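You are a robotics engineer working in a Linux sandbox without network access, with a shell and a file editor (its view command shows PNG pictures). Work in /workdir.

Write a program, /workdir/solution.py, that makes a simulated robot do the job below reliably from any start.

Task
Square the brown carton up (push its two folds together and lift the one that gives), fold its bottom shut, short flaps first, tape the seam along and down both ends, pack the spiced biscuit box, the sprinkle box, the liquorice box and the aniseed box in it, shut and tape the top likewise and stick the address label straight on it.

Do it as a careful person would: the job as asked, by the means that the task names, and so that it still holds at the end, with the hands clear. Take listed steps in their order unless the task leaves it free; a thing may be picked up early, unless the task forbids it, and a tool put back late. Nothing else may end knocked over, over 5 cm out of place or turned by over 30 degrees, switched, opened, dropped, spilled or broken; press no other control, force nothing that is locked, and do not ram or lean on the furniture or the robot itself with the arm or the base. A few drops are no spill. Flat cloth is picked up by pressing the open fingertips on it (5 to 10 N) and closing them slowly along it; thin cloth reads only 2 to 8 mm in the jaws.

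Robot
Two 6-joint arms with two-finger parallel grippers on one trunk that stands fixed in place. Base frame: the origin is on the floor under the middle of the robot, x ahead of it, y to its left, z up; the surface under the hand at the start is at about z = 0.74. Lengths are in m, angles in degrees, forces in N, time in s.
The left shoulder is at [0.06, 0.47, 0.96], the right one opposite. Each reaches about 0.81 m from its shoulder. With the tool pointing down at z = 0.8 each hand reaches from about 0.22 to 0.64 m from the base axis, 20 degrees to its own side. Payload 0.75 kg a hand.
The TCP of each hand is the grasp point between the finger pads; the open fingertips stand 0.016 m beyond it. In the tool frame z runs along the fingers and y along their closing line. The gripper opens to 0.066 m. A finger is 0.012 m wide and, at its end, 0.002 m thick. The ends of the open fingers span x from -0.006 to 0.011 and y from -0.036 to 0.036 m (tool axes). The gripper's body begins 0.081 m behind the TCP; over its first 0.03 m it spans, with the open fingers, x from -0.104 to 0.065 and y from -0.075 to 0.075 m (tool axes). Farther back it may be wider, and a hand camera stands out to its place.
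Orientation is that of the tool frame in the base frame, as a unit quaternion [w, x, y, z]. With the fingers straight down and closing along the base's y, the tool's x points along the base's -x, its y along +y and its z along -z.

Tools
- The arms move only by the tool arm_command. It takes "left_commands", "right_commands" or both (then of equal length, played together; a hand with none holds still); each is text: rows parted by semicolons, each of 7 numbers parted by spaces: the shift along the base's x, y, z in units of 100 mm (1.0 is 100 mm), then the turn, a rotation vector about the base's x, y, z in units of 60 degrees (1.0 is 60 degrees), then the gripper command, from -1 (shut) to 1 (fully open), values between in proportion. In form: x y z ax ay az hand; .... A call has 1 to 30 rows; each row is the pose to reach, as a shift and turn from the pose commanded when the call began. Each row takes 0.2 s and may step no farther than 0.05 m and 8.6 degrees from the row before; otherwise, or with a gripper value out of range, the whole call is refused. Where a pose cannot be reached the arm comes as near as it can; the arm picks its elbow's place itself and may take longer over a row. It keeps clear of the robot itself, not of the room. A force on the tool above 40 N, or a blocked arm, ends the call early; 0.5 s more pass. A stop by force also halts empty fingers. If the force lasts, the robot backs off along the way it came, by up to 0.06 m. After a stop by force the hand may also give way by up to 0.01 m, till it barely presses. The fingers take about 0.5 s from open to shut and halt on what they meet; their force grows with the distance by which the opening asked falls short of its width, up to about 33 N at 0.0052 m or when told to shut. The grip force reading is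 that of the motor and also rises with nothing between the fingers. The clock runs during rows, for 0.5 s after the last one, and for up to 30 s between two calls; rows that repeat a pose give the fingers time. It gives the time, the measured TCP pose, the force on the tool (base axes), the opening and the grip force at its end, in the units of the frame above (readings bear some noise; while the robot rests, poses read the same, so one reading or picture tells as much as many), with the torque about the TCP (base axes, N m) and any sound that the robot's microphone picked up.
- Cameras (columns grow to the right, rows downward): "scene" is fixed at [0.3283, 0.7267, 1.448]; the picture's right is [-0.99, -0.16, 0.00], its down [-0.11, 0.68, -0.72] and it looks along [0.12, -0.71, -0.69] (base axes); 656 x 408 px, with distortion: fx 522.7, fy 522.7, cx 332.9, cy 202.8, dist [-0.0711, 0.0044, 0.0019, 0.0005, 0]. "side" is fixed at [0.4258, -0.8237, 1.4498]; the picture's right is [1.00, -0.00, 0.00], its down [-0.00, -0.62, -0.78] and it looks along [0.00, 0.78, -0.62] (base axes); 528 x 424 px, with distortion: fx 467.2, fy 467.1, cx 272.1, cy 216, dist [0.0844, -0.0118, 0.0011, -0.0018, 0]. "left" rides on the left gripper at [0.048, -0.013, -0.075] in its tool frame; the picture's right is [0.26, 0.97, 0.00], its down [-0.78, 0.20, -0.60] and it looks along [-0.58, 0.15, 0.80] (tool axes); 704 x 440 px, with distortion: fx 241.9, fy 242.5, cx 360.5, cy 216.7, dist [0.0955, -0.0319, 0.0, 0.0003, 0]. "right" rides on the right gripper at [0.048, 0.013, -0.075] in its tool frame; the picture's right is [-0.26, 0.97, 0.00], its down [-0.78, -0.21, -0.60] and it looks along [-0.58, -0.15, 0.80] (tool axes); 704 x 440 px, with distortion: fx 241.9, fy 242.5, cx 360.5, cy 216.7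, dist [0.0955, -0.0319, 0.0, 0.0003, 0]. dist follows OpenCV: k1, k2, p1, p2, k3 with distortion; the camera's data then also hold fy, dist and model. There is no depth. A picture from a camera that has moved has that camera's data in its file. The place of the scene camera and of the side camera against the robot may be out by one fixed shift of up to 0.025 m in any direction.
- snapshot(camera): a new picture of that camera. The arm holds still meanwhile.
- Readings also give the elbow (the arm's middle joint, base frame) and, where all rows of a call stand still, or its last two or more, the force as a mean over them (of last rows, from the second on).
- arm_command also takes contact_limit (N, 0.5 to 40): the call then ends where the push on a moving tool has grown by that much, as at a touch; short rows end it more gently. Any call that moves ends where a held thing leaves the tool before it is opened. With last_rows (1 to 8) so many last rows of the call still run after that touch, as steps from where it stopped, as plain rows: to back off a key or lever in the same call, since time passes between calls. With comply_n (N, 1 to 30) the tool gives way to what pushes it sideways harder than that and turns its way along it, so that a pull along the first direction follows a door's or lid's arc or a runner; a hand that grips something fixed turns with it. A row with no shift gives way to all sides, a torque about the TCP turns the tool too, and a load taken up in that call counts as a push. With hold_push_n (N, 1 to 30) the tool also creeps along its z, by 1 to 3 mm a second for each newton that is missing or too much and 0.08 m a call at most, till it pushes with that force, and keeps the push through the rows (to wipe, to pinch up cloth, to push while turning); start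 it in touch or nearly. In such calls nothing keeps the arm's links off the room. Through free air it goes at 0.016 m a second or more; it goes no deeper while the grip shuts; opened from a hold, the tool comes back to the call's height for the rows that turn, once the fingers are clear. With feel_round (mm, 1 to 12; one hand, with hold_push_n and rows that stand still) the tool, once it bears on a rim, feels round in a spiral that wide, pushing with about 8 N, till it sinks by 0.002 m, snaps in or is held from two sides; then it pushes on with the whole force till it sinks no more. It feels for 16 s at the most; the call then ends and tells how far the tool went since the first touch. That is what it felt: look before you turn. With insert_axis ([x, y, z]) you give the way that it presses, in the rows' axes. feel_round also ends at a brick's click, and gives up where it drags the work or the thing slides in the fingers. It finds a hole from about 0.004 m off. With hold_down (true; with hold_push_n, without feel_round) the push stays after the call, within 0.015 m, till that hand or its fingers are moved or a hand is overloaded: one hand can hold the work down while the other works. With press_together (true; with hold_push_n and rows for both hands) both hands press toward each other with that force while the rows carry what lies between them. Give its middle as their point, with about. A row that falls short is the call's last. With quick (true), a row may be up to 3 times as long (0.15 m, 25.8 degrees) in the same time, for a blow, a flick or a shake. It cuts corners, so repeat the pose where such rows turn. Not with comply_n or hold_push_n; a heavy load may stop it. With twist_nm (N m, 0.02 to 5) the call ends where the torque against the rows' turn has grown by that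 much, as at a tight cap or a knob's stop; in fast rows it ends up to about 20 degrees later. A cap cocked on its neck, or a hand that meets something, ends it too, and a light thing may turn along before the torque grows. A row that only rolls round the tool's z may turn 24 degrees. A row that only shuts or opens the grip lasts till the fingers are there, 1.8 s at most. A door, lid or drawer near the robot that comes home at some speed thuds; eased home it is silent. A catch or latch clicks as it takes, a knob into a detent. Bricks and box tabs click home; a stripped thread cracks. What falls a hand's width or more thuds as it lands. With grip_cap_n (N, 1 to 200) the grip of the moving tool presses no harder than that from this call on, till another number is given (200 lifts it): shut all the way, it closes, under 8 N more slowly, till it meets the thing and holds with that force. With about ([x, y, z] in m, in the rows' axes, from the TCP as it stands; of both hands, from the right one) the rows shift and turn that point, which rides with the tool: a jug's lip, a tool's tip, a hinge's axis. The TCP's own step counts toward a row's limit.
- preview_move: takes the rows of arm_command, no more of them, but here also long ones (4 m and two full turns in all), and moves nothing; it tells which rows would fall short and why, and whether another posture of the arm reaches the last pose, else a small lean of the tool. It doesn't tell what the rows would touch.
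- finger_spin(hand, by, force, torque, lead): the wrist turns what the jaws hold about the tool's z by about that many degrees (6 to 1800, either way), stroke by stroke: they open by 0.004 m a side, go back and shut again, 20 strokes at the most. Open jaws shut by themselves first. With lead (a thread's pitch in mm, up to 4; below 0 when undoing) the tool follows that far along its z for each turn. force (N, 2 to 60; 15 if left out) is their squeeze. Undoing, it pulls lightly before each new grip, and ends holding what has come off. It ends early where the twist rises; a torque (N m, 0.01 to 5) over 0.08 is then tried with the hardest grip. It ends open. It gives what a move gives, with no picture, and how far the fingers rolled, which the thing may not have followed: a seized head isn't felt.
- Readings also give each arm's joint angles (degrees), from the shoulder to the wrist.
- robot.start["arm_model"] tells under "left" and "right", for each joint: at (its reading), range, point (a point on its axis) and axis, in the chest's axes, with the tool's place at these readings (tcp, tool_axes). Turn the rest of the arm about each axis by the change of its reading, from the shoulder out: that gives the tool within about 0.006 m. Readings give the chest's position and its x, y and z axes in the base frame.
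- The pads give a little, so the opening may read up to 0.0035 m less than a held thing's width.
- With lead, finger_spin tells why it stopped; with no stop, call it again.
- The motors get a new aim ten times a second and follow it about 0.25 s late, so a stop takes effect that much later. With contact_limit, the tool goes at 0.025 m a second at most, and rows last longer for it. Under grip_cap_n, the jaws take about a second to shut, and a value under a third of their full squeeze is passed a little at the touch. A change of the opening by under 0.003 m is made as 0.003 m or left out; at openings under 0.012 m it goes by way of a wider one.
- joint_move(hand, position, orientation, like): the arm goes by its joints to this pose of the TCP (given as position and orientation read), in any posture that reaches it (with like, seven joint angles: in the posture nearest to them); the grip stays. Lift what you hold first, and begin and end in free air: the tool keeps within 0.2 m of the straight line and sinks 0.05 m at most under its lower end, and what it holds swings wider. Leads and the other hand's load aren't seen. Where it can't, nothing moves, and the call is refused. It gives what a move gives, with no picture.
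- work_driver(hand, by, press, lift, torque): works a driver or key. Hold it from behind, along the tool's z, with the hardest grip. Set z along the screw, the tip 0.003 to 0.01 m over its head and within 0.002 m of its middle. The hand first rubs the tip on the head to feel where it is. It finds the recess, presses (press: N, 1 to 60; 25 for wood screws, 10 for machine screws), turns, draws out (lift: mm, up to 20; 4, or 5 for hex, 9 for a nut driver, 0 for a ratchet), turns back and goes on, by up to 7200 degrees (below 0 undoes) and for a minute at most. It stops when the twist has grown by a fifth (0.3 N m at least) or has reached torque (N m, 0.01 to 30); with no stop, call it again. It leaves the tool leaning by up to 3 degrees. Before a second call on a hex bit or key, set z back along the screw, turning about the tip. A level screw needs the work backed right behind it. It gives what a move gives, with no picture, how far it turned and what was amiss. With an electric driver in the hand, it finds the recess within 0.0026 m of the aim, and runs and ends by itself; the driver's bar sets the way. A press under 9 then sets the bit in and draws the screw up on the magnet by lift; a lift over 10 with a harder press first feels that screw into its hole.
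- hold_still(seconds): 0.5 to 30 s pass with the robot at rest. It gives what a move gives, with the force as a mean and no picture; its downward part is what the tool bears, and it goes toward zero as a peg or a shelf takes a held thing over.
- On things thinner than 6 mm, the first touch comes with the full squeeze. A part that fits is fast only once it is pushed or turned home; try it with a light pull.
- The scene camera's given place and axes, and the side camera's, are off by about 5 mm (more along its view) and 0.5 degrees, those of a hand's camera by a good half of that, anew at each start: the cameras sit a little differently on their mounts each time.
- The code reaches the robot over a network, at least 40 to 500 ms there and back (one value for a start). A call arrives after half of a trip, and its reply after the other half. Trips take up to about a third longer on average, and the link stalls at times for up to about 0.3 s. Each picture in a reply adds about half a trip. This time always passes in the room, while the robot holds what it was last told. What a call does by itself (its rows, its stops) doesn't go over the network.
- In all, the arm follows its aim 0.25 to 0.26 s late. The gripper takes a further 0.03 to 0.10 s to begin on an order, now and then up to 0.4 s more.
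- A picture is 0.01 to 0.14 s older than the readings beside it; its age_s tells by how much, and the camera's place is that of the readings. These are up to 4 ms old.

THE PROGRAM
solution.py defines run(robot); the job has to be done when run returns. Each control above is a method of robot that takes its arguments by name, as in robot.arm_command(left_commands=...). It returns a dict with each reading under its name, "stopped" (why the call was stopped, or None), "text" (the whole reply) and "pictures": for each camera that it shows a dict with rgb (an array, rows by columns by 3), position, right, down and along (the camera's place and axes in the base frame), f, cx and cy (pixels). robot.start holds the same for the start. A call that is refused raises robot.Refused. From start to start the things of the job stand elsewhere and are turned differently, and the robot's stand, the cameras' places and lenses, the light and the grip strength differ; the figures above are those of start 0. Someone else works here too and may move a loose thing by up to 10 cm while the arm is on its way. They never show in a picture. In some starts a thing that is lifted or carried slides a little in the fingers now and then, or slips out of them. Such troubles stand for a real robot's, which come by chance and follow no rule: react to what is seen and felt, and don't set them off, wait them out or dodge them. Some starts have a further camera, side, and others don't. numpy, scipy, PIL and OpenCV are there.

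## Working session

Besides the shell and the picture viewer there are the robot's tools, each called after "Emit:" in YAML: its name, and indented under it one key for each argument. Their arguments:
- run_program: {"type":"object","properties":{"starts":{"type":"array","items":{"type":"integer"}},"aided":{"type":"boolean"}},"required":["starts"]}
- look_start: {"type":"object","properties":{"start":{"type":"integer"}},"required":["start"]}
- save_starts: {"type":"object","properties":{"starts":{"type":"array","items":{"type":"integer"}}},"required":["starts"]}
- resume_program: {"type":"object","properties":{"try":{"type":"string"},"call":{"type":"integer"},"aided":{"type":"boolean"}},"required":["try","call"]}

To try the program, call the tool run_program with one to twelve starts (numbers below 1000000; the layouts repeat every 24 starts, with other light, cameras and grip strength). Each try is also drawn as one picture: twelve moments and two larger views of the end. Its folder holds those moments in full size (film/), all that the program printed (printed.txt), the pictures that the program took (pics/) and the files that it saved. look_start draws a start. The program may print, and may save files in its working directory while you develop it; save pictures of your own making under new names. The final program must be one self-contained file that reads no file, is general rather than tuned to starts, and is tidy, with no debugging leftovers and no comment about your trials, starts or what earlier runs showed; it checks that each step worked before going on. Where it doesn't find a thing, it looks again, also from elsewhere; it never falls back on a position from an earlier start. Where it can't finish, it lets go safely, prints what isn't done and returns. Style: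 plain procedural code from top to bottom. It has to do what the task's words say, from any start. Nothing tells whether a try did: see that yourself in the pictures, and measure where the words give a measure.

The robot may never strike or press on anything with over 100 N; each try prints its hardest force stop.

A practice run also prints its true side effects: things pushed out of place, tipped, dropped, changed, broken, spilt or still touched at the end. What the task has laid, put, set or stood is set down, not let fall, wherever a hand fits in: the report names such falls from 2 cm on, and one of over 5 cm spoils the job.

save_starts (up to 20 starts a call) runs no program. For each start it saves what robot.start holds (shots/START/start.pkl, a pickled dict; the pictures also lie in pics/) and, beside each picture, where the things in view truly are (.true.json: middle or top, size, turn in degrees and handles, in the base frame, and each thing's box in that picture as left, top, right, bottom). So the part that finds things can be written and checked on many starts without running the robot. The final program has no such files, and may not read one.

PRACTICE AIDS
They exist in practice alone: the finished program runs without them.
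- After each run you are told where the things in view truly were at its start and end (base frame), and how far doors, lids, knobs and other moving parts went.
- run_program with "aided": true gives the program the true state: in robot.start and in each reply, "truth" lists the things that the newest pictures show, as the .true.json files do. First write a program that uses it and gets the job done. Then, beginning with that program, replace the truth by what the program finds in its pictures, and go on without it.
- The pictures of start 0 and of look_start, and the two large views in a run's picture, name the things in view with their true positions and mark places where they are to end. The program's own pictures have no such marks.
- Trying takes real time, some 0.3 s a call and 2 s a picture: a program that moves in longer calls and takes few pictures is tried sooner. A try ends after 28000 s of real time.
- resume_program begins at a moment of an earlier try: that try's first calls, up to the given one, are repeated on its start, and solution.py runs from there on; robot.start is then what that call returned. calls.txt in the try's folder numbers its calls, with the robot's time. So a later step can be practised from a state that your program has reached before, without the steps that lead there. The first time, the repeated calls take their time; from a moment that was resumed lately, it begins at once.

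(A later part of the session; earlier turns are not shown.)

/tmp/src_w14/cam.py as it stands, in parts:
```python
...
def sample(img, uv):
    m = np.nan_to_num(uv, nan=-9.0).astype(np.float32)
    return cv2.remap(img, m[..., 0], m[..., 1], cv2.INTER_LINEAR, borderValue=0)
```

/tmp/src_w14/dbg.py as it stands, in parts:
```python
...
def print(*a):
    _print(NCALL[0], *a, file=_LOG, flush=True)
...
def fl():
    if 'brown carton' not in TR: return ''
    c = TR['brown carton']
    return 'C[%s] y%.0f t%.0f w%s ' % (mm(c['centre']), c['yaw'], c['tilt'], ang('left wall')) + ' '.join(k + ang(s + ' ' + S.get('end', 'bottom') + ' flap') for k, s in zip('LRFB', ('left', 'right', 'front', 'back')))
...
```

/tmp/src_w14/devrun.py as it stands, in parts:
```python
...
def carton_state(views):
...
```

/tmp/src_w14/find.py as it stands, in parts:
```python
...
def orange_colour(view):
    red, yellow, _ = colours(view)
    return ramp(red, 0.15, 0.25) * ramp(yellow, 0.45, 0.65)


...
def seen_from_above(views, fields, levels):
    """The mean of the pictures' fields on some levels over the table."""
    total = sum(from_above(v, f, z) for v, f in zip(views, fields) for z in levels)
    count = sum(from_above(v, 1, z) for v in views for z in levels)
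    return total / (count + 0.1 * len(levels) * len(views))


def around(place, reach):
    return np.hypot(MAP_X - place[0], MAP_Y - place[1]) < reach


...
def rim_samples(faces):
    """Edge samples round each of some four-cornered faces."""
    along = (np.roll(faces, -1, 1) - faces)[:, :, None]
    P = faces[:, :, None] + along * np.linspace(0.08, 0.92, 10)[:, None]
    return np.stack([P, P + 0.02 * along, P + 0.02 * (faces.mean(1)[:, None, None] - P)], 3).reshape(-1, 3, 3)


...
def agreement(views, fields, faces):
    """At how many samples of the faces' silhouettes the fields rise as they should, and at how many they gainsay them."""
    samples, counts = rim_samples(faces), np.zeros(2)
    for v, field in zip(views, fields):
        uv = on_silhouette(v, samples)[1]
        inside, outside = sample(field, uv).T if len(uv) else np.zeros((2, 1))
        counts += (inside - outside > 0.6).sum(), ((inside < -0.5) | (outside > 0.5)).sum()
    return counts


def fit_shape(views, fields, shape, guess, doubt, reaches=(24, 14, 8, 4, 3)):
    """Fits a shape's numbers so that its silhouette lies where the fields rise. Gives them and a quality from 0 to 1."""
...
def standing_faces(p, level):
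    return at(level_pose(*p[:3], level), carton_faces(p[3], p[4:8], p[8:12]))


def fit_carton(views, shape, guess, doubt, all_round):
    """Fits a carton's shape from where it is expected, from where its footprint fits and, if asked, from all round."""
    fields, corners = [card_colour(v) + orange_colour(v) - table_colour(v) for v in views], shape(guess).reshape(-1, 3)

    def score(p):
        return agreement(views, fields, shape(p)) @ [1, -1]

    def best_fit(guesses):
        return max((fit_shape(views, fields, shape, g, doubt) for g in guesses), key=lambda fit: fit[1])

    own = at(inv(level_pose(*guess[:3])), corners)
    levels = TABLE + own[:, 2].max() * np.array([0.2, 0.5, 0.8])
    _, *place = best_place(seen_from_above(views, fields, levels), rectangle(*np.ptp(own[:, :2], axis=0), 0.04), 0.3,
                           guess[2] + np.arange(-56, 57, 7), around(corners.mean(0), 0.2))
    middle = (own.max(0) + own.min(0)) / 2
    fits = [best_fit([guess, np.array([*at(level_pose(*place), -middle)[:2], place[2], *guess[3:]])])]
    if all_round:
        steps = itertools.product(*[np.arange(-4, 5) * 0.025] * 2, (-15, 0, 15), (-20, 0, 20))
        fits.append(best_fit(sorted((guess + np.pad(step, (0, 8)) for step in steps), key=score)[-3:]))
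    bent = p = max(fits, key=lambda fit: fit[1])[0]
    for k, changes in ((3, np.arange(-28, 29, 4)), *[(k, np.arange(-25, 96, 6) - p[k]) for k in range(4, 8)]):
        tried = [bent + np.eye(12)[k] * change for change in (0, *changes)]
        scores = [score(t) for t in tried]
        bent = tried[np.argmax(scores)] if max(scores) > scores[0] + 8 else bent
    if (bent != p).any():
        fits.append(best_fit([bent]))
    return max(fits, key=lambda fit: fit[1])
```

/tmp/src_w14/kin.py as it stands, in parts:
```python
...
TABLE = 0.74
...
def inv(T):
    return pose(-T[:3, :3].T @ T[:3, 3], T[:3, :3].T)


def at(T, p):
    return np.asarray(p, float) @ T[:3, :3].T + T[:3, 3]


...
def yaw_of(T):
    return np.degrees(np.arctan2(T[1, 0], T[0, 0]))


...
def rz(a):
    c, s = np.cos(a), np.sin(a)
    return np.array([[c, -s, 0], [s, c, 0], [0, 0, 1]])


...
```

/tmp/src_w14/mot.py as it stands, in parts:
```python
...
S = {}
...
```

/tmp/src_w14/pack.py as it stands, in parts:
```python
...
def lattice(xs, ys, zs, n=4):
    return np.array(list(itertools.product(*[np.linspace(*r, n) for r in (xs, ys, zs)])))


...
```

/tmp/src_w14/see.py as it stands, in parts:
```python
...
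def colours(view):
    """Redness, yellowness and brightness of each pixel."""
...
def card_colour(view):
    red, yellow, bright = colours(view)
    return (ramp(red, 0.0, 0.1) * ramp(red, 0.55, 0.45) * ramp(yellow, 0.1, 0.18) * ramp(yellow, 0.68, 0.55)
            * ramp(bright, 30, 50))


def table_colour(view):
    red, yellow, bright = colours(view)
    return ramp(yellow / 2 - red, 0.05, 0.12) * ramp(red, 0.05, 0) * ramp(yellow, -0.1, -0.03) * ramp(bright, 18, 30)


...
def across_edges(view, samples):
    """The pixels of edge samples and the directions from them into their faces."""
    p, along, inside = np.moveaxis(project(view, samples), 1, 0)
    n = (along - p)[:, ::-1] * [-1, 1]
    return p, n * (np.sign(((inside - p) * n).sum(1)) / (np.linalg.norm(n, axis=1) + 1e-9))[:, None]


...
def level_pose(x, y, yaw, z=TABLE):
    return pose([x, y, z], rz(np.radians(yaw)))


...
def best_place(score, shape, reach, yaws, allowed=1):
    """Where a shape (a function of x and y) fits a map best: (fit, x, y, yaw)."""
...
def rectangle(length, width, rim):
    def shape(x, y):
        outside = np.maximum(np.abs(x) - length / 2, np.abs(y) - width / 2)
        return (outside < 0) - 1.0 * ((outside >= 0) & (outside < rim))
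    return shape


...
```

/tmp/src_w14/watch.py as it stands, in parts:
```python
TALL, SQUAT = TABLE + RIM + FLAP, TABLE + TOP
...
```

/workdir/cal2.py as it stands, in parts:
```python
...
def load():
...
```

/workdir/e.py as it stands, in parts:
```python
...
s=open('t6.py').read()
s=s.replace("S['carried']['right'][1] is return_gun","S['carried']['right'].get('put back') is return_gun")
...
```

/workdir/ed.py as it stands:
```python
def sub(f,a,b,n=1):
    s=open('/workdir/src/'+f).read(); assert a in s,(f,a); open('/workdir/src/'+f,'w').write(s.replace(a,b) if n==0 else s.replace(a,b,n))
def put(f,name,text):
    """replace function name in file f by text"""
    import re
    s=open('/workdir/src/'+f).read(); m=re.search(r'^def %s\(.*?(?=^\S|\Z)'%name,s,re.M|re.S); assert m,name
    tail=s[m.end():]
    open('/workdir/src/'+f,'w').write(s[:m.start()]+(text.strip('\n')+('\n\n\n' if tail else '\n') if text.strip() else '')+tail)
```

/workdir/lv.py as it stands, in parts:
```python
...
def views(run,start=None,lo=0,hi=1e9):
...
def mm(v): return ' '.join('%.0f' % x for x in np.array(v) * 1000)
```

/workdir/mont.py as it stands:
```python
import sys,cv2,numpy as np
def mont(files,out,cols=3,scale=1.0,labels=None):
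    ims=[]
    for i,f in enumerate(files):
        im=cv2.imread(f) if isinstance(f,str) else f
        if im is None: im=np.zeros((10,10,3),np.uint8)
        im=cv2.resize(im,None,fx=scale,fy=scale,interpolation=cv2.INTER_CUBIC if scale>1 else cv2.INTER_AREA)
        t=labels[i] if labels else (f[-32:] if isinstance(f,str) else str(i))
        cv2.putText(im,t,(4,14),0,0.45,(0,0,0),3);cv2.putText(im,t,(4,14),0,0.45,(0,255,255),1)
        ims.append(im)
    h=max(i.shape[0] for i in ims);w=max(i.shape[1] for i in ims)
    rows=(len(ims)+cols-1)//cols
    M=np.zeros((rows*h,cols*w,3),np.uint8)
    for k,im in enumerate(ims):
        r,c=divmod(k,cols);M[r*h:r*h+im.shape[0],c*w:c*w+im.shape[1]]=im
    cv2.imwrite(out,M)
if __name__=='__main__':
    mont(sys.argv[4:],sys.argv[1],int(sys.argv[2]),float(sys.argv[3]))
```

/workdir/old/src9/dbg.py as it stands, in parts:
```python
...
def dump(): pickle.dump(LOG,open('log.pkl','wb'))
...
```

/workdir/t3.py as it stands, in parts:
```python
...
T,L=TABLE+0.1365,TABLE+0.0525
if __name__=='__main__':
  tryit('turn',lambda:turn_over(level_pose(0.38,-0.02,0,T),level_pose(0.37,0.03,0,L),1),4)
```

View /workdir/v/a.png

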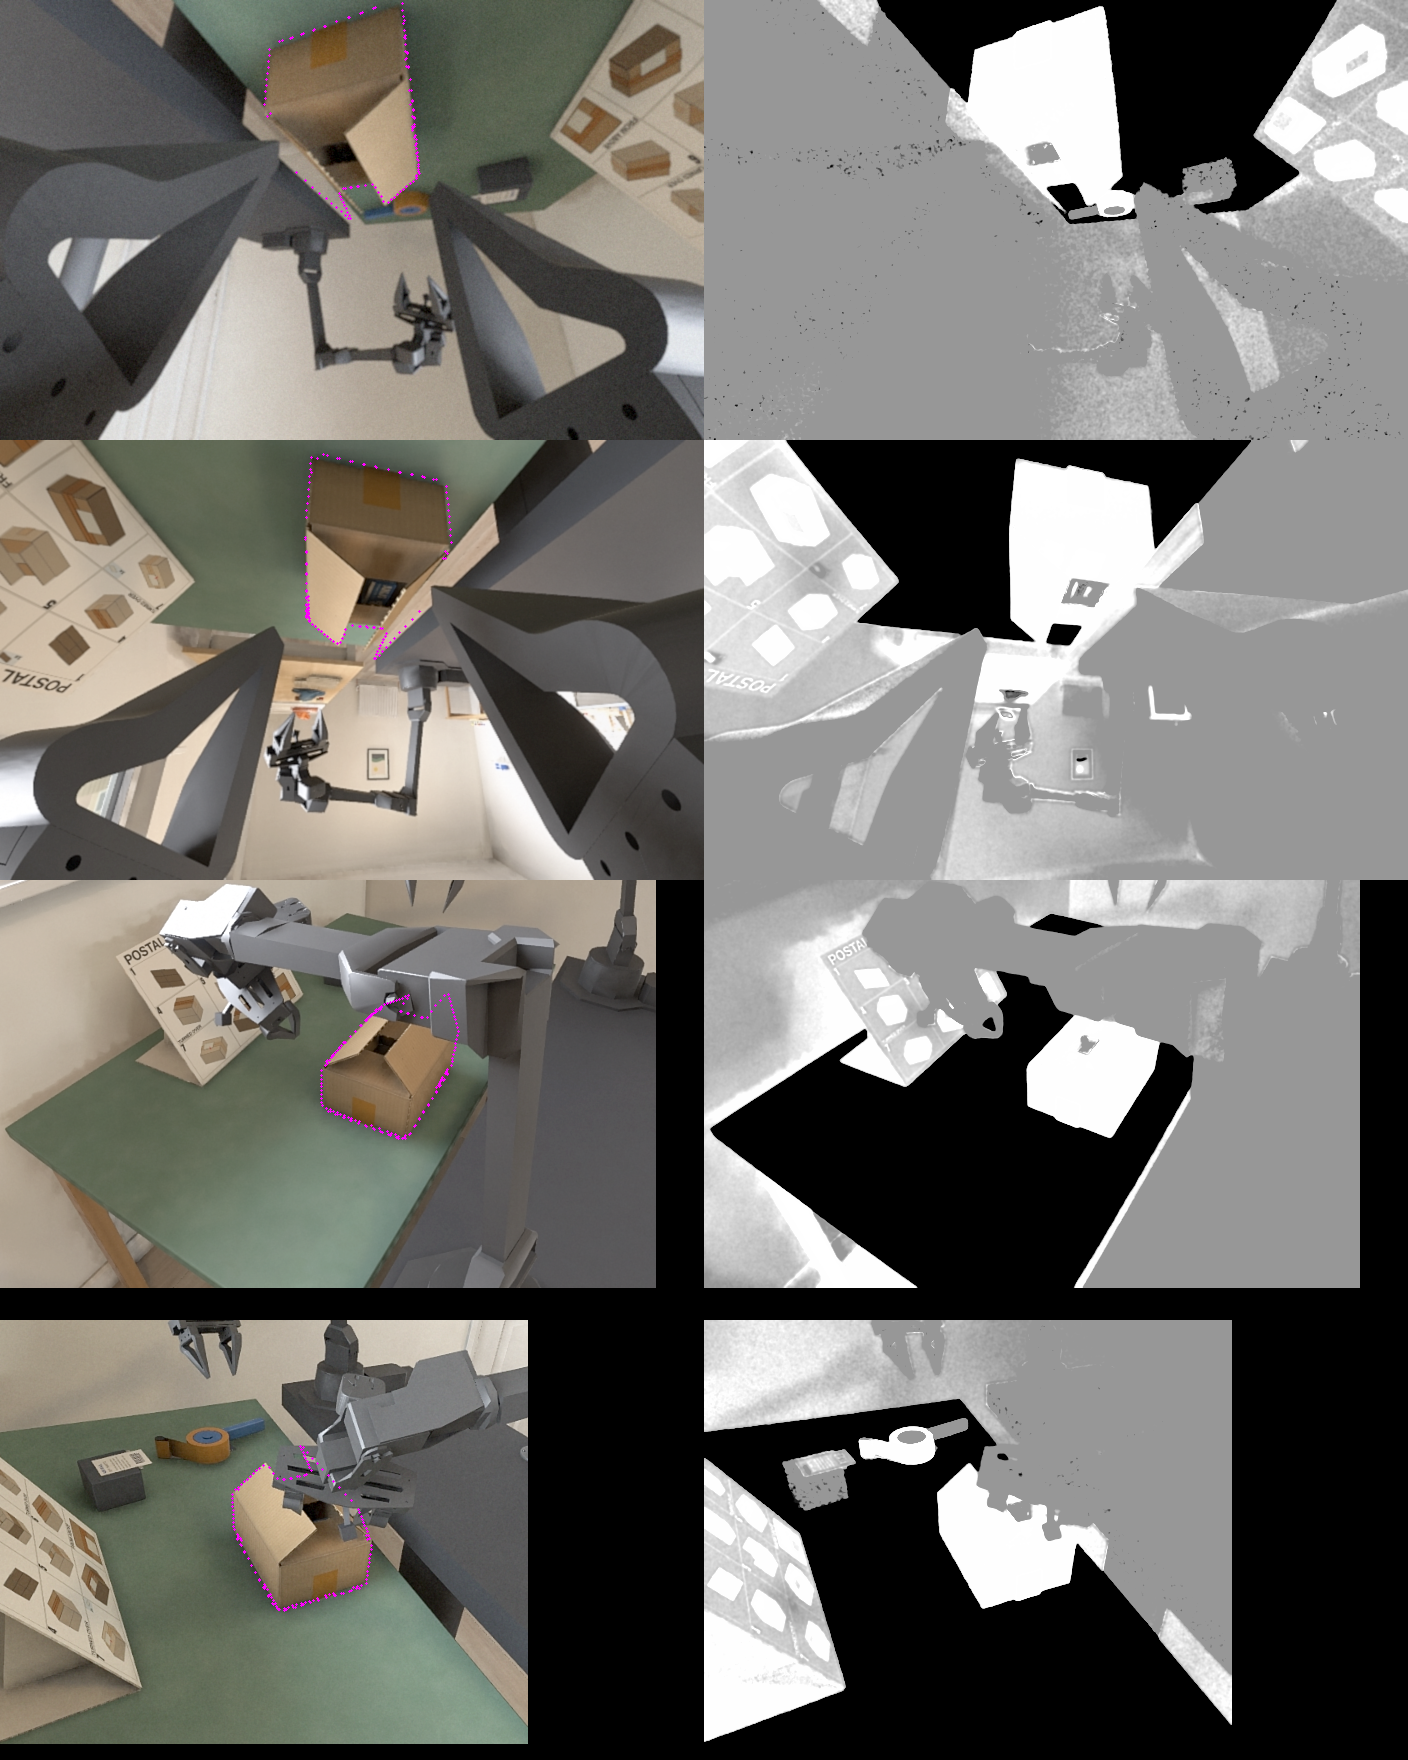

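```bash
cd /workdir && df -h . | tail -1; for d in runs/*; do if [ -f $d/views.pkl ] && [ -d $d/pics ]; then echo -n "$(basename $d):$(ls $d/pics | wc -l) "; fi; done; echo; cat > a.py <<'E'
from lv import *
V=views(124,27,523,526)
for k,t in V[0]['TR'].items():
    if 'carton' in k: print(k,{a:b for a,b in t.items() if a not in('name','box','boxes')})
print(V[0]['maybe'],V[0]['tag'])
E
python3 a.py
```

```text
/dev/vda        252G  7.0G   75G   9% /
086_start18:28 091_start18:16 094_start18:24 095_start18:24 096_start18:8 099_start18:20 100_start18:16 101_start0:54 101_start1:54 101_start10:54 101_start11:54 101_start2:54 101_start3:54 101_start5:54 101_start6:54 101_start8:54 101_start9:54 102_start0:188 102_start1:476 102_start18:252 102_start2:180 103_start0:260 103_start1:500 103_start18:462 103_start2:734 104_start18:8 105_start0:260 105_start18:252 105_start2:236 105_start3:236 105_start4:260 105_start5:292 105_start6:268 105_start8:292 106_start0:18 107_start0:26 108_start0:18 109_start0:122 110_start0:74 111_start0:8 112_start0:172 113_start0:18 114_start0:8 115_start0:18 116_start0:42 117_start0:304 118_start0:672 118_start11:156 118_start15:156 118_start18:552 118_start2:564 118_start4:542 118_start7:694 118_start9:308 119_start0:16 120_start11:92 120_start14:84 120_start15:84 120_start17:76 120_start23:124 121_start0:716 121_start11:706 121_start15:740 121_start17:164 121_start18:516 121_start20:588 121_start4:444 121_start9:558 122_start15:24 124_start25:524 124_start27:586 124_start28:540 124_start29:634 124_start30:548 124_start32:540 124_start34:546 124_start35:548 124_start39:694 124_start41:616 
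brown carton {'centre': [0.466, 0.042, 0.792], 'size': [0.24, 0.101, 0.004], 'yaw': -88.0, 'tilt': 90, 'foot_top_z': [0.742, 0.843], 't': 523}
brown carton inside {'top': [0.383, 0.036, 0.748], 'size': [0.228, 0.158], 'yaw': -91.0, 't': 500}
brown carton front bottom flap {'centre': [0.427, 0.036, 0.742], 'handles': [[0.392, 0.075, 0.742]], 'moves': 'turns', 'axis': [0.02, 1.0, 0.0], 'pivot': [0.47, 0.035, 0.742], 'now': 90.1, 'shut_open': [90.0, 0.0], 't': 505}
brown carton left bottom flap {'centre': [0.385, 0.113, 0.745], 'handles': [[0.358, 0.079, 0.745]], 'moves': 'turns', 'axis': [-1.0, 0.0, 0.0], 'pivot': [0.385, 0.157, 0.746], 'now': 89.8, 'shut_open': [90.0, 0.0], 't': 505}
brown carton left wall {'centre': [0.375, 0.159, 0.792], 'moves': 'turns', 'axis': [0.0, 0.0, -1.0], 'pivot': [0.29, 0.152, 0.792], 'now': 89.0, 'shut_open': [90.0, 0.0], 't': 523}
brown carton back bottom flap {'centre': [0.339, 0.034, 0.742], 'handles': [[0.373, -0.006, 0.742]], 'moves': 'turns', 'axis': [-0.02, -1.0, 0.0], 'pivot': [0.296, 0.035, 0.742], 'now': 90.1, 'shut_open': [90.0, 0.0], 't': 498}
brown carton back wall {'centre': [0.292, 0.032, 0.792], 'moves': 'turns', 'axis': [0.0, 0.0, -1.0], 'pivot': [0.299, -0.087, 0.792], 'now': 91.0, 'shut_open': [90.0, 0.0], 't': 523}
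brown carton left top flap {'centre': [0.377, 0.116, 0.841], 'handles': [[0.379, 0.081, 0.842]], 'moves': 'turns', 'axis': [1.0, 0.05, 0.0], 'pivot': [0.375, 0.159, 0.839], 'now': 88.2, 'shut_open': [90.0, 0.0], 't': 523}
brown carton front top flap {'centre': [0.432, 0.04, 0.869], 'handles': [[0.404, 0.039, 0.891]], 'moves': 'turns', 'axis': [0.04, -1.0, 0.0], 'pivot': [0.466, 0.042, 0.843], 'now': 52.3, 'shut_open': [90.0, 0.0], 't': 523}
brown carton back top flap {'centre': [0.322, 0.034, 0.875], 'handles': [[0.345, 0.034, 0.9]], 'moves': 'turns', 'axis': [-0.04, 1.0, 0.0], 'pivot': [0.292, 0.032, 0.843], 'now': 42.9, 'shut_open': [90.0, 0.0], 't': 523}
brown carton right top flap {'centre': [0.382, -0.042, 0.837], 'handles': [[0.38, -0.007, 0.836]], 'moves': 'turns', 'axis': [-1.0, -0.05, 0.0], 'pivot': [0.384, -0.085, 0.839], 'now': 92.6, 'shut_open': [90.0, 0.0], 't': 523}
brown carton right wall {'centre': [0.384, -0.085, 0.792], 'moves': 'turns', 'axis': [0.0, 0.0, -1.0], 'pivot': [0.469, -0.078, 0.792], 'now': 89.0, 'shut_open': [90.0, 0.0], 't': 523}
brown carton right bottom flap {'centre': [0.382, -0.042, 0.745], 'handles': [[0.407, -0.005, 0.745]], 'moves': 'turns', 'axis': [1.0, 0.05, 0.0], 'pivot': [0.384, -0.085, 0.746], 'now': 89.7, 'shut_open': [90.0, 0.0], 't': 523}
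[(np.float64(0.7925), array([ 0.384,  0.032, -0.891,  0.   , 50.   , 50.   , 85.   , 85.   , 90.   , 90.   , 90.   , 90.   ])), (np.float64(0.7925), array([ 0.384,  0.032, -0.891,  0.79 , -2.631, -0.628, -3.268, 84.96 , 89.999, 89.999, 90.   , 90.   ]))] fold the top shut
```

```bash
cd /workdir && cat > wd.py <<'E'
# data set of upright watches
from lv import *
import re
D=[]
for d in sorted(glob.glob('runs/*')):
    run=int(os.path.basename(d)[:3])
    if run not in (103,105,117,118,121,124) and run<125: continue
    if not os.path.exists(d+'/views.pkl'): continue
    A=pickle.load(open(d+'/views.pkl','rb'))
    fs=sorted(glob.glob(d+'/pics/*.png'),key=lambda f:int(os.path.basename(f).split('_')[0]))[-len(A):]
    if len(fs)!=len(A): continue
    last=None
    for l in open(d+'/log.txt'):
        m=re.match(r'(\d+)\s+watch q([\d.]+) (\w+) \[(-?\d+) (-?\d+)\] y(-?\d+) a(-?\d+) \[(.*?)\]',l)
        if not m: continue
        n=int(m[1]);ks=[k for k,v in enumerate(A) if n-4<v['n']<=n]
        if not ks: continue
        V=[{a:b for a,b in A[k].items() if a not in('colours','clear','TR')}|{'file':fs[k]} for k in ks]
        TR=A[ks[-1]]['TR']
        if 'brown carton' not in TR or 'maybe' not in V[0]: continue
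        g=V[0].get('gauge');g=np.eye(4) if g is None else g
        walls=[TR[k]['centre'] for k in ('brown carton','brown carton back wall') if k in TR]
        c=at(g,np.mean(walls,0));fl=[np.nan]*4;yaw=(TR['brown carton']['yaw']+yaw_of(g))%180-90
        for k,t in TR.items():
            if 'flap' in k and t['pivot'][2]>c[2]+0.03 and t['t']>n-5:
                o=rz(np.radians(-yaw))@(at(g,t['pivot'])-c)
                fl[(0 if o[0]<0 else 1) if ('front' in k or 'back' in k) else (2 if o[1]>0 else 3)]=t['now']
        e=dict(id='%d:%s:%d'%(run,d.split('start')[1],n),V=V,kind=m[3],q=float(m[2]),old=[int(m[4]),int(m[5]),int(m[6]),int(m[7]),*map(int,m[8].split())],c=c,yaw=yaw,fl=np.array(fl),tag=V[0]['tag'],fresh=all(TR[k]['t']>n-5 for k in ('brown carton','brown carton back wall')))
        key=(e['tag'],np.round(np.nan_to_num(e['fl'])/5).tolist(),np.round(c*100).tolist())
        if key!=last: D.append(e)
        last=key
pickle.dump(D,open('wd.pkl','wb'))
print(len(D),sum(e['kind']!='lying' for e in D))
for e in D:
    if e['kind']!='lying':
        er=np.array(e['old'][4:])-e['fl']
        if np.nanmax(np.abs(np.append(er[:2],0)))>9: print(e['id'],e['tag'][:14],e['q'],e['old'][4:],e['fl'].round())
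E
python3 wd.py
```

```text
612 481
103:18:535 fold the top s 0.83 [6, -2, 3, 85] [26. -2.  1. 93.]
103:2:517 fold the top s 0.79 [14, -7, 7, 83] [27. 17. 85. 94.]
105:0:175 fold the botto 0.51 [-12, -1, 2, 11] [ 0. -4.  0.  4.]
105:18:168 fold the botto 0.4 [-14, -20, -3, 7] [-0. -4.  0.  1.]
105:3:175 fold the botto 0.44 [-7, -25, -10, 30] [-0. -6.  0.  4.]
105:8:241 fold the botto 0.57 [-4, 30, 6, 2] [-1. -3. -1.  5.]
105:8:286 fold the botto 0.47 [-2, 20, -4, -6] [-0. -4. -1.  6.]
118:0:340 turn the carto 0.82 [87, 63, 87, 87] [90. 90. 90. 90.]
118:0:354 turn the carto 0.9 [87, 11, 83, 81] [90. 90. 90. 90.]
121:0:412 turn the carto 0.82 [86, 63, 87, 88] [90. 90. 90. 90.]
121:0:426 turn the carto 0.88 [87, 66, 83, 81] [90. 90. 90. 90.]
121:9:278 turn the carto 0.79 [87, 64, 85, 86] [90. 90. 90. 90.]
121:9:642 tape the top 0.87 [62, 82, 87, 85] [90. 90. 90. 93.]
121:9:655 stick the labe 0.87 [63, 82, 87, 86] [90. 90. 90. 93.]
121:9:668 stick the labe 0.87 [73, 82, 82, 83] [90. 90. 90. 93.]
124:27:526 fold the top s 0.85 [24, 54, 83, 82] [43. 52. 88. 93.]
124:27:552 fold the top s 0.85 [25, 54, 82, 83] [46. 52. 88. 93.]
124:28:323 turn the carto 0.85 [87, 64, 85, 85] [90. 90. 90. 90.]
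124:28:336 turn the carto 0.9 [86, 73, 85, 79] [90. 90. 90. 90.]
124:28:637 tape the top 0.9 [44, 56, 86, 80] [90. 90. 90. 92.]
124:28:666 stick the labe 0.89 [41, 61, 87, 79] [90. 90. 90. 92.]
124:39:359 turn the carto 0.89 [47, 1, -2, -1] [ 1.  1. -0. -0.]
124:39:384 pack the sprin 0.88 [47, 1, -2, 0] [ 1.  1. -0. -0.]
124:39:410 pack the liquo 0.88 [47, 0, -2, 0] [ 1.  1. -0. -0.]
124:39:424 pack the liquo 0.88 [47, 2, -2, 0] [1. 2. 2. 1.]
124:39:484 pack the liquo 0.88 [45, 1, -1, 1] [2. 2. 2. 1.]
124:39:514 pack the anise 0.87 [45, 1, 0, 1] [-1.  2.  2.  1.]
124:39:529 pack the anise 0.88 [45, 1, -2, 0] [1. 2. 2. 2.]
124:39:556 fold the top s 0.87 [45, -1, -2, 0] [ 1. -1.  2.  2.]
124:39:570 fold the top s 0.88 [45, 1, 0, 1] [2. 2. 2. 2.]
124:39:588 fold the top s 0.84 [47, 1, 1, 20] [ 1.  1.  1. 19.]
124:39:608 fold the top s 0.81 [49, 1, -1, 31] [ 1.  1.  1. 30.]
124:39:643 fold the top s 0.85 [88, 1, 0, 36] [ 2.  2.  2. 34.]
124:39:663 fold the top s 0.83 [89, 1, -1, 39] [ 1.  1.  2. 37.]
124:39:682 fold the top s 0.84 [91, 0, -2, 39] [ 1.  1.  2. 37.]
124:39:696 fold the top s 0.87 [89, 1, -1, 39] [ 2.  2.  2. 37.]
124:39:715 fold the top s 0.84 [90, 1, -1, 39] [ 1.  2.  2. 37.]
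124:39:733 fold the top s 0.85 [91, 1, -3, 40] [ 1.  2.  1. 37.]
124:39:748 fold the top s 0.83 [90, 1, -1, 39] [ 1.  2.  2. 37.]
```

```bash
cd /workdir && cat src/turn.py && grep -n "watch()" src/*.py && cat src/cam.py
```

```text
END, SIDE = LONG / 2 + CARD, SHORT / 2 + CARD


def on_corners(E, gap):
    """Both hands with open fingers astride two opposite upright edges of the carton E, leaning so that the wrists stay bent."""
    goals = {}
    for h, t, height in (('left', np.radians(58), 0.005), ('right', np.radians(64), 0.03)):
        out = -MIRROR[h] * unit([1, 1, 0])
        M = frame(-out * np.cos(t) - UP * np.sin(t), x=-UP)
        corner = -MIRROR[h] * np.array([SIDE, END, 0]) + height * UP
        goals[h] = E @ pose(corner + out * (gap - OPEN / 2) - M @ [-0.003, 0, 0.016], M)
    return goals


def shove(E, goal):
    """Slides the carton from E to a goal."""
    way = [on_corners(between(E, goal, s), -0.003) for s in np.linspace(0, 1, 7)]
    travel(on_corners(E, 0.05), E[2, 3] + 0.15, {h: [s[h] for s in way] for h in HANDS}, left_grip=OPEN, right_grip=OPEN)
    settle(on_corners(E, 0.05), 0.003)
    check_carton()
    expect(goal, 0, *S['maybe'][0][1][4:].reshape(2, 4))
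    go(on_corners(E, 0.015), dict(way[0], step=0.007), rest=1)
    dprint('caged')
    go(*way[1:], step=0.015, turn=6, rest=2)
    dprint('shoved')
    go(dict(on_corners(goal, 0.015), step=0.007), on_corners(goal, 0.05))


def pinching(F, tilt, gap):
    """Both hands with open fingertips end-on at the end walls of a carton, on the y axis of F."""
    goals, t = {}, np.radians(tilt)
    for h in HANDS:
        M = frame(-OUT[h] * np.cos(t) - UP * np.sin(t), x=-UP)
        goals[h] = F @ pose(OUT[h] * (END + gap) - M @ [0, 0, 0.016], M)
    return goals


def rolled(place, angle, lift=0.0):
    """The carton over a place on the table, rolled by an angle from standing on its bottom."""
    M = ry(np.radians(angle))
    corners = np.array([(x, 0, z) for x in (-SIDE, SIDE) for z in (-TOP, RIM + FLAP)]) @ M.T
    return place @ pose([-corners[:, 0].mean(), 0, lift - corners[:, 2].min()], M)


def quarter_roll(start, end, first, last, point, outcome):
    """Pinches the carton at a point of its end walls and rolls it from one angle and place to another."""
    way = []
    for s in np.linspace(0, 1, 13):
        angle = first + (last - first) * np.clip(1.2 * s - 0.1, 0, 1)
        C = rolled(between(start, end, s), angle, np.interp(s, [0, 0.1, 0.85, 1], [0, 0.03, 0.03, -0.002]))
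        way.append((C @ pose(point, ry(np.radians(-last))), np.interp(s, [0.5, 1], [0, 15])))
    stations = [pinching(*w, -0.018) for w in way]
    travel(pinching(*way[0], 0.03), 1.0, {h: [s[h] for s in stations] for h in HANDS}, left_grip=0.056, right_grip=0.056)
    settle(pinching(*way[0], 0.03), 0.003)
    check_carton()
    expect(*outcome)
    go(pinching(*way[0], 0.01), dict(stations[0], step=0.007), rest=1)
    dprint('pinched')
    go(*stations[1:], step=0.015, turn=6, rest=2)
    dprint('carried')
    go(dict(pinching(way[-1][0], 20, 0.008), step=0.007), pinching(way[-1][0], 25, 0.035))


def bring_to(name, tolerance):
    """True if the upright carton stands at a station; else it is shoved there."""
    E = watch()[0]
    if apart(E, station(name, E[2, 3])) < tolerance:
        return True
    shove(E, station(name, E[2, 3]))
    return False


def turn_over():
    """Rolls the carton from its top flaps on to its side, and from there on to its taped bottom."""
    E, goal = watch()[0], station('pack')
    start = shifted(E, (TABLE - E[2, 3]) * UP)
    if E[2, 3] == TALL and bring_to('turn', 0.025):
        quarter_roll(start, goal, 180, 90, [-0.035, 0, -0.005], (goal @ pose([(TOP - RIM - FLAP) / 2, 0, 0]), 90, FOLDED, STRAIGHT))
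    elif E[2, 3] == TABLE:
        quarter_roll(start @ pose([(RIM + FLAP - TOP) / 2, 0, 0]), goal, 90, 0, [-0.045, 0, 0.032], (station('pack', SQUAT), 0, STRAIGHT, FOLDED))
    return E[2, 3] == SQUAT
src/flap.py:100:    E, shear, flaps = watch()
src/flap.py:109:        E, _, flaps = watch()
src/label.py:57:    G = watch()[0] @ pose([-0.042, 0, TOP], rz(np.pi / 2))
src/pack.py:301:    E, (B, size) = watch()[0], S['boxes'][name]
src/sq.py:100:    C, angle, _ = watch()
src/stand.py:32:    C, angle, _ = watch()
src/tape.py:227:    E = watch()[0]
src/turn.py:68:    E = watch()[0]
src/turn.py:77:    E, goal = watch()[0], station('pack')
src/watch.py:27:def watch():


def make_view(pic):
    """A picture with its lens and its place (camera to base)."""
    K = np.array([[pic['f'], 0, pic['cx']], [0, pic.get('fy', pic['f']), pic['cy']], [0, 0, 1.0]])
    u, _, vt = np.linalg.svd(np.column_stack([pic['right'], pic['down'], pic['along']]))
    dist = np.zeros(5) if pic.get('dist') is None else np.array(pic['dist'], float)
    return {'rgb': np.ascontiguousarray(pic['rgb']), 'K': K, 'dist': dist, 'T': pose(pic['position'], u @ vt)}


def project(view, P, T=None):
    """Pixels of base points; NaN for points behind or far beside the camera."""
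    c = at(inv(view['T'] if T is None else T), P)
    z = np.where(c[..., 2] > 0.01, c[..., 2], np.nan)
    x, y = c[..., 0] / z, c[..., 1] / z
    r2 = x * x + y * y
    r2 = np.where(r2 < 3.0, r2, np.nan)
    k1, k2, p1, p2, k3 = view['dist']
    g = 1 + r2 * (k1 + r2 * (k2 + r2 * k3))
    K = view['K']
    return np.stack([K[0, 0] * (x * g + 2 * p1 * x * y + p2 * (r2 + 2 * x * x)) + K[0, 2],
                     K[1, 1] * (y * g + p1 * (r2 + 2 * y * y) + 2 * p2 * x * y) + K[1, 2]], -1)


def rays(view, uv):
    n = cv2.undistortPoints(np.asarray(uv, float).reshape(-1, 1, 2), view['K'], view['dist']).reshape(-1, 2)
    return np.column_stack([n, np.ones(len(n))]) @ view['T'][:3, :3].T


def on_level(view, uv, z):
    d, o = rays(view, uv), view['T'][:3, 3]
    return o + d * ((z - o[2]) / d[:, 2])[:, None]


def sample(img, uv):
    m = np.nan_to_num(uv, nan=-9.0).astype(np.float32)
    return cv2.remap(img, m[..., 0], m[..., 1], cv2.INTER_LINEAR, borderValue=0)
```

```bash
cd /workdir && cat > wf.py <<'E'
from lv import *
D=[e for e in pickle.load(open('wd.pkl','rb')) if e['kind']!='lying' and e['q']>0.7]
def load(e):
    V=[dict(v,rgb=np.ascontiguousarray(cv2.imread(v['file'])[:,:,::-1])) for v in e['V']]
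    for v in V: colours(v)
    return V
def in_sight(view, P, faces):
    eye = view['T'][:3, 3]
    A = np.stack(np.broadcast_arrays(faces[:, 1] - faces[:, 0], faces[:, 3] - faces[:, 0], eye - P[:, None]), -1)
    u, v, t = np.linalg.solve(A, np.broadcast_to((eye - faces[:, 0])[..., None], A[..., :1].shape))[..., 0].T
    return ~((np.abs(u - 0.5) < 0.5) & (np.abs(v - 0.5) < 0.5) & (t < 0.97)).any(0)
def logimg(v): return cv2.GaussianBlur(np.log(v['rgb'].astype(np.float32) + 10), (0, 0), 0.8)
def edge_scores(v,L,faces,k):
    sm=rim_samples(faces[[1+3*k]])[10:]
    p,n=across_edges(v,sm)
    ok=in_sight(v,sm[:,0],np.delete(faces,1+3*k,0))&(sample(v['clear'],p[None])[0]>0.99)
    t=n[:,::-1]*[1,-1]
    uv=p[:,None,None]+n[:,None,None]*np.arange(-3,3.1,1)[:,None,None]+t[:,None,None]*np.array([-3,-1.5,0,1.5,3])[:,None]
    I=sample(L,uv.reshape(30,-1,2)).reshape(30,7,5,3)
    m=I.mean(2)
    across=np.linalg.norm(m[:,2:]-m[:,:-2],axis=-1).max(1)
    along=np.linalg.norm(I[:,:,3:].mean(2)-I[:,:,:2].mean(2),axis=-1).mean(1)
    return np.stack([ok,np.nan_to_num(across),np.nan_to_num(along)],-1)
ANG=np.arange(-25,96,3)
if __name__=='__main__':
    out=[]
    part=int(sys.argv[1])
    for e in D[part::2]:
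        V=load(e);Ls=[logimg(v) for v in V];level={'tall':TALL,'squat':SQUAT}[e['kind']]
        p=np.array([*e['old'],*([0]*4 if level==TALL else [90]*4)],float);p[:2]/=1000
        fs=[card_colour(v)+orange_colour(v)-table_colour(v) for v in V]
        R=[];Sil=[]
        for k in (0,1):
            r=[];s=[]
            for a in ANG:
                q=p.copy();q[4+k]=a;F=standing_faces(q,level)
                r.append([edge_scores(v,L,F,k) for v,L in zip(V,Ls)])
                s.append(agreement(V,fs,F))
            R.append(r);Sil.append(s)
        out.append(dict(id=e['id'],R=np.array(R,np.float32),Sil=np.array(Sil),fl=e['fl'],old=e['old'],tag=e['tag'],maybe=e['V'][0]['maybe']))
    pickle.dump(out,open('wf%d.pkl'%part,'wb'))
E
export OMP_NUM_THREADS=1; time (python3 wf.py 0 & python3 wf.py 1; wait)
```

```text
real	1m28.506s
user	2m53.664s
sys	0m1.201s
```

```bash
cd /workdir && cat > wg.py <<'E'
import pickle,numpy as np
O=pickle.load(open('wf0.pkl','rb'))+pickle.load(open('wf1.pkl','rb'))
ANG=np.arange(-25,96,3)
def ramp(v,a,b): return np.clip((v-a)/(b-a),0,1)
def test(lo,hi,al,base,ws,wd,wtop=1,show=False):
    errs=[];bad=[]
    for e in O:
        R=e['R'];w=np.repeat([1,wtop,1],10)
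        sc=(R[...,0]*w*(ramp(R[...,1]-al*R[...,2],lo,hi)-base)).sum((2,3))+ws*(e['Sil'][...,0]-wd*e['Sil'][...,1])
        a=ANG[sc.argmax(1)];er=a-e['fl'][:2]
        for k in (0,1):
            if np.isfinite(er[k]):
                errs.append(abs(er[k]))
                if abs(er[k])>9 and show:
                    near=np.abs(ANG-e['fl'][k])<6
                    print(e['id'],e['tag'][:14],k,a[k],e['fl'][k].round(),e['old'][4+k],'%.0f vs %.0f'%(sc[k].max(),sc[k][near].max()))
    errs=np.array(errs);return len(errs),(errs>9).sum(),(errs>20).sum(),np.median(errs).round(1)
if __name__=='__main__':
  for lo,hi in ((0.05,0.2),(0.1,0.4),(0.1,0.8)):
    for al in (1,2):
        for base in (0,0.2,0.4):
            print(lo,hi,al,base,[test(lo,hi,al,base,ws,wd)[1:3] for ws,wd in ((0,0),(0.3,1),(0.6,1),(0.5,0))])
E
python3 wg.py | sed 's/np.int64//g'
```

```text
0.05 0.2 1 0 [((75), (7)), ((47), (4)), ((33), (4)), ((36), (4))]
0.05 0.2 1 0.2 [((70), (6)), ((44), (3)), ((31), (3)), ((32), (3))]
0.05 0.2 1 0.4 [((61), (6)), ((39), (3)), ((27), (5)), ((31), (3))]
0.05 0.2 2 0 [((73), (8)), ((45), (5)), ((30), (5)), ((31), (4))]
0.05 0.2 2 0.2 [((64), (7)), ((41), (4)), ((27), (6)), ((29), (3))]
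0.05 0.2 2 0.4 [((57), (7)), ((36), (4)), ((22), (5)), ((27), (2))]
0.1 0.4 1 0 [((66), (10)), ((31), (5)), ((25), (7)), ((21), (4))]
0.1 0.4 1 0.2 [((59), (10)), ((31), (5)), ((25), (8)), ((23), (3))]
0.1 0.4 1 0.4 [((50), (8)), ((29), (4)), ((23), (6)), ((21), (3))]
0.1 0.4 2 0 [((61), (8)), ((25), (5)), ((22), (8)), ((18), (4))]
0.1 0.4 2 0.2 [((52), (8)), ((26), (5)), ((21), (9)), ((17), (3))]
0.1 0.4 2 0.4 [((36), (4)), ((21), (6)), ((17), (7)), ((13), (2))]
0.1 0.8 1 0 [((33), (9)), ((14), (7)), ((12), (7)), ((5), (4))]
0.1 0.8 1 0.2 [((27), (10)), ((13), (7)), ((13), (8)), ((4), (3))]
0.1 0.8 1 0.4 [((14), (6)), ((11), (6)), ((10), (6)), ((3), (2))]
0.1 0.8 2 0 [((37), (15)), ((13), (8)), ((14), (9)), ((7), (6))]
0.1 0.8 2 0.2 [((21), (14)), ((14), (8)), ((14), (9)), ((6), (5))]
0.1 0.8 2 0.4 [((28), (24)), ((11), (7)), ((11), (8)), ((7), (6))]
```

```bash
cd /workdir && cat > a.py <<'E'
from wg import *
print(test(0.1,0.8,1,0.4,0.5,0,1,True))
for lo,hi in ((0.1,0.6),(0.1,0.8),(0.1,1.2)):
    for al in (0.5,1,1.5):
        for base in (0.25,0.4):
            print(lo,hi,al,base,[test(lo,hi,al,base,ws,wd,wt)[1:3] for ws,wd,wt in ((0.3,0,1),(0.5,0,1),(0.8,0,1),(0.5,0.3,1),(0.5,0,0.5),(0.5,0,2))])
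E
python3 a.py | sed 's/np.int64//g'
```

```text
121:9:642 tape the top 0 65 90.0 62 291 vs 283
121:9:655 stick the labe 0 65 90.0 63 285 vs 278
124:32:624 tape the top 1 80 90.0 86 297 vs 296
(928, (3), (2), np.float64(1.3))
0.1 0.6 0.5 0.25 [((18), (3)), ((9), (3)), ((8), (3)), ((12), (3)), ((4), (3)), ((42), (5))]
0.1 0.6 0.5 0.4 [((13), (3)), ((8), (3)), ((6), (3)), ((12), (4)), ((3), (3)), ((38), (5))]
0.1 0.6 1 0.25 [((11), (3)), ((5), (3)), ((4), (3)), ((9), (3)), ((3), (3)), ((39), (7))]
0.1 0.6 1 0.4 [((9), (3)), ((5), (3)), ((5), (3)), ((9), (4)), ((2), (2)), ((32), (6))]
0.1 0.6 1.5 0.25 [((10), (4)), ((6), (3)), ((4), (4)), ((8), (5)), ((3), (3)), ((39), (8))]
0.1 0.6 1.5 0.4 [((9), (3)), ((6), (3)), ((4), (4)), ((9), (6)), ((2), (2)), ((29), (7))]
0.1 0.8 0.5 0.25 [((7), (3)), ((5), (4)), ((5), (4)), ((5), (4)), ((4), (3)), ((30), (7))]
0.1 0.8 0.5 0.4 [((6), (3)), ((4), (3)), ((5), (4)), ((6), (5)), ((4), (3)), ((21), (3))]
0.1 0.8 1 0.25 [((6), (4)), ((5), (4)), ((5), (5)), ((5), (5)), ((3), (3)), ((25), (8))]
0.1 0.8 1 0.4 [((5), (4)), ((3), (2)), ((4), (4)), ((5), (5)), ((2), (2)), ((17), (4))]
0.1 0.8 1.5 0.25 [((8), (5)), ((5), (5)), ((5), (5)), ((7), (6)), ((3), (3)), ((28), (10))]
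0.1 0.8 1.5 0.4 [((7), (4)), ((5), (4)), ((4), (4)), ((6), (5)), ((3), (3)), ((19), (6))]
0.1 1.2 0.5 0.25 [((6), (5)), ((4), (4)), ((7), (6)), ((8), (7)), ((4), (3)), ((21), (8))]
0.1 1.2 0.5 0.4 [((6), (5)), ((4), (4)), ((7), (6)), ((7), (6)), ((4), (4)), ((14), (5))]
0.1 1.2 1 0.25 [((6), (5)), ((5), (5)), ((6), (6)), ((7), (7)), ((4), (4)), ((18), (8))]
0.1 1.2 1 0.4 [((7), (6)), ((7), (7)), ((6), (6)), ((6), (6)), ((4), (4)), ((11), (6))]
0.1 1.2 1.5 0.25 [((6), (5)), ((4), (4)), ((5), (5)), ((7), (7)), ((5), (5)), ((16), (9))]
0.1 1.2 1.5 0.4 [((9), (9)), ((7), (7)), ((9), (9)), ((7), (7)), ((8), (8)), ((9), (6))]
```

```bash
cd /workdir && cat > a.py <<'E'
from ed import *
sub('see.py','''def table_colour(view):
    red, yellow, bright = colours(view)
    return ramp(yellow / 2 - red, 0.05, 0.12) * ramp(red, 0.05, 0) * ramp(yellow, -0.1, -0.03) * ramp(bright, 18, 30)
''','''def glare(view):
    """Where a picture is overexposed, so that its colours tell nothing."""
    return ramp(cv2.GaussianBlur(view['rgb'][..., 0].astype(np.float32), (0, 0), 0.8), 235, 250)


def table_colour(view):
    red, yellow, bright = colours(view)
    return ramp(yellow / 2 - red, 0.05, 0.12) * ramp(red, 0.05, 0) * ramp(yellow, -0.1, -0.03) * ramp(bright, 18, 30) * (1 - glare(view))
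''')
sub('find.py','(outside > 0.5)','(outside > 0.7)')
sub('find.py','def fit_carton(','''def in_sight(view, P, faces):
    """Which points none of some rectangular faces hides from a camera."""
    eye = view['T'][:3, 3]
    A = np.stack(np.broadcast_arrays(faces[:, 1] - faces[:, 0], faces[:, 3] - faces[:, 0], eye - P[:, None]), -1)
    u, v, t = (np.linalg.pinv(A) @ (eye - faces[:, 0])[..., None])[..., 0].T
    return ~((np.abs(u - 0.5) < 0.5) & (np.abs(v - 0.5) < 0.5) & (t < 0.97)).any(0)


def flap_contrast(view, faces, k):
    """How well a picture shows the three free edges of a flap, whatever lies behind them."""
    if 'tones' not in view:
        view['tones'] = cv2.GaussianBlur(np.log(view['rgb'].astype(np.float32) + 10), (0, 0), 0.8)
    samples = rim_samples(faces[[k]])[10:]
    p, n = across_edges(view, samples)
    seen = in_sight(view, samples[:, 0], np.delete(faces, k, 0)) & (sample(view['clear'], p[None])[0] > 0.99)
    steps = lattice((-3, 3), (-3, 3), (0, 0), 7)[::7, :2]
    patch = sample(view['tones'], p[:, None] + steps @ np.stack([n, n[:, ::-1] * [1, -1]], 1)).reshape(-1, 7, 7, 3)
    across = np.linalg.norm((patch[:, 2:] - patch[:, :-2]).mean(2), axis=-1).max(1)
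    along = np.linalg.norm((patch[:, :, 4:] - patch[:, :, :3]).mean(2), axis=-1).mean(1)
    return (ramp(across - along, 0.1, 0.7) - 0.4) @ (seen * np.repeat([1, 0.5, 1], 10))


def fit_carton(''')
put('find.py','fit_carton','''def fit_carton(views, shape, guess, doubt, all_round):
    """Fits a carton's shape from where it is expected, from where its footprint fits and, if asked, from all round."""
    fields = [np.maximum(card_colour(v) + orange_colour(v), 0.65 * glare(v)) - table_colour(v) for v in views]

    def score(p):
        return agreement(views, fields, shape(p)) @ [1, -1]

    def flap_score(p):
        return agreement(views, fields, shape(p))[0] / 2 + sum(flap_contrast(v, shape(p), 1 + 3 * k) for v in views)

    corners = shape(guess).reshape(-1, 3)
    own = at(inv(level_pose(*guess[:3])), corners)
    levels = TABLE + own[:, 2].max() * np.array([0.2, 0.5, 0.8])
    _, *place = best_place(seen_from_above(views, fields, levels), rectangle(*np.ptp(own[:, :2], axis=0), 0.04), 0.3,
                           guess[2] + np.arange(-56, 57, 7), around(corners.mean(0), 0.2))
    guesses = [guess, np.array([*at(level_pose(*place), -(own.max(0) + own.min(0)) / 2)[:2], place[2], *guess[3:]])]
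    if all_round:
        steps = itertools.product(*[np.arange(-4, 5) * 0.025] * 2, (-15, 0, 15), (-20, 0, 20))
        guesses += sorted((guess + np.pad(step, (0, 8)) for step in steps), key=score)[-3:]
    p = max((fit_shape(views, fields, shape, g, doubt) for g in guesses), key=lambda fit: fit[1])[0]
    sheared = max((p + np.eye(12)[3] * change for change in range(-28, 29, 4)), key=score)
    if score(sheared) > score(p) + 8:
        p = fit_shape(views, fields, shape, sheared, doubt)[0]
    for k in range(4):
        bent = max((np.where(np.arange(12) == 4 + k, angle, p) for angle in range(-27, 94, 3)), key=flap_score)
        p = bent if flap_score(bent) > flap_score(p) + 4 else p
    return fit_shape(views, fields, shape, p, np.multiply(doubt, np.repeat([1, 0.1, 1], 4)), (8, 4, 3))
''')
E
python3 a.py; grep -n "def lattice" -A4 src/*.py; cat > we.py <<'E'
from lv import *
import time
D=pickle.load(open('wd.pkl','rb'))
part=int(sys.argv[1]);step=int(sys.argv[2]);out=[]
D=[e for e in D if len(sys.argv)<4 or any(e['id'].startswith(a) for a in sys.argv[3:])]
for e in D[part::step]:
    V=[dict(v,rgb=np.ascontiguousarray(cv2.imread(v['file'])[:,:,::-1])) for v in e['V']]
    S['maybe']=V[0]['maybe'];t=time.process_time()
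    q,state=carton_state(V)
    out.append(dict({k:x for k,x in e.items() if k!='V'},nq=q,state=state,t=time.process_time()-t))
    pickle.dump(out,open('we%d.pkl'%part,'wb'))
E
export OMP_NUM_THREADS=1; time (python3 we.py 0 2 124:27 124:39 103:2: & python3 we.py 1 2 124:27 124:39 103:2:; wait)
```

```text
src/pack.py:12:def lattice(xs, ys, zs, n=4):
src/pack.py-13-    return np.array(list(itertools.product(*[np.linspace(*r, n) for r in (xs, ys, zs)])))
src/pack.py-14-
src/pack.py-15-
src/pack.py-16-@functools.cache
real	2m15.575s
user	4m13.100s
sys	0m3.309s
```

```bash
cd /workdir && cat > wr.py <<'E'
from lv import *
O=pickle.load(open('we0.pkl','rb'))+pickle.load(open('we1.pkl','rb'))
O.sort(key=lambda e:[int(x) for x in e['id'].split(':')])
E=[];F=[]
for e in O:
    level,p=e['state'];kind={TABLE:'lying',TALL:'tall',SQUAT:'squat'}[level];o=np.array(e['old'],float)
    d=np.array([*(p[:2]*1000),*p[2:8]])-o
    flag=kind!=e['kind'] or np.abs(d[:2]).max()>4 or abs(d[2])>2 or abs(d[3])>4 or e['nq']<min(e['q']-0.05,0.75)
    if kind!='lying':
        er=p[4:8]-e['fl'];flag|=np.nanmax(np.abs(np.append(er[:2],0)))>8 or np.nanmax(np.abs(np.append(er,0)))>25
        F.append([er,o[4:]-e['fl']])
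        if e['fresh']: E.append([[*((p[:2]-e['c'][:2])*1000),p[2]-e['yaw']],[*(o[:2]-e['c'][:2]*1000),o[2]-e['yaw']]])
    else: flag|=np.abs(d[4:6]).max()>15
    if flag: print(e['id'],e['tag'][:12],kind,'q%.2f'%e['nq'],(p[:8]*[1000,1000,1,1,1,1,1,1]).round().astype(int),'| old',e['kind'],e['q'],o.astype(int),'| true',mm(e['c'][:2]),e['fl'].round())
print(len(O),'time',np.mean([e['t'] for e in O]),np.max([e['t'] for e in O]),'q',np.mean([e['nq'] for e in O]),np.mean([e['q'] for e in O]))
print('pose rms new/old',np.sqrt(np.mean(np.square(E),0)));print('flap med',np.nanmedian(np.abs(F),0),np.nanmedian(F,0))
E
python3 wr.py
```

```text
103:2:538 fold the top squat q0.93 [386  21   7   2  20  18  87  45] | old squat 0.89 [386  21   7   2  20  16   9  83] | true 385 20 [21. 16. 85. 94.]
124:27:184 fold the bot tall q0.80 [342 -85  18  -3   2  -3   3  -9] | old tall 0.78 [342 -85  18  -2  -1  -3   1  85] | true 342 -87 [-0. -3.  0. 79.]
124:27:221 tape the bot tall q0.87 [ 384 -101   48   -1   44   51   60   82] | old tall 0.84 [ 384 -101   48   -1   44   49   76   83] | true 384 -100 [43. 49. 88. 88.]
124:27:332 turn the car tall q0.84 [ 382 -101   48   -2   87   87   88   63] | old tall 0.8 [ 383 -101   48   -2   87   87   88   87] | true 384 -100 [90. 90. 90. 90.]
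124:39:136 fold the bot tall q0.81 [ 336 -136   31  -10    3   -6    6   18] | old tall 0.81 [ 335 -140   31  -10   -1   -6    2   -7] | true 337 -143 [-1. -6.  0. 20.]
75 time 3.374504476373333 4.352421119000001 q 0.8797362760630519 0.8666666666666667
pose rms new/old [[1.143 1.54  0.446]
 [1.17  1.245 0.479]]
flap med [[1.899 0.651 1.959 1.918]
 [2.4   0.5   2.5   2.4  ]] [[ 0.674  0.08   1.282 -0.97 ]
 [-0.4   -0.2   -2.5   -1.5  ]]
```

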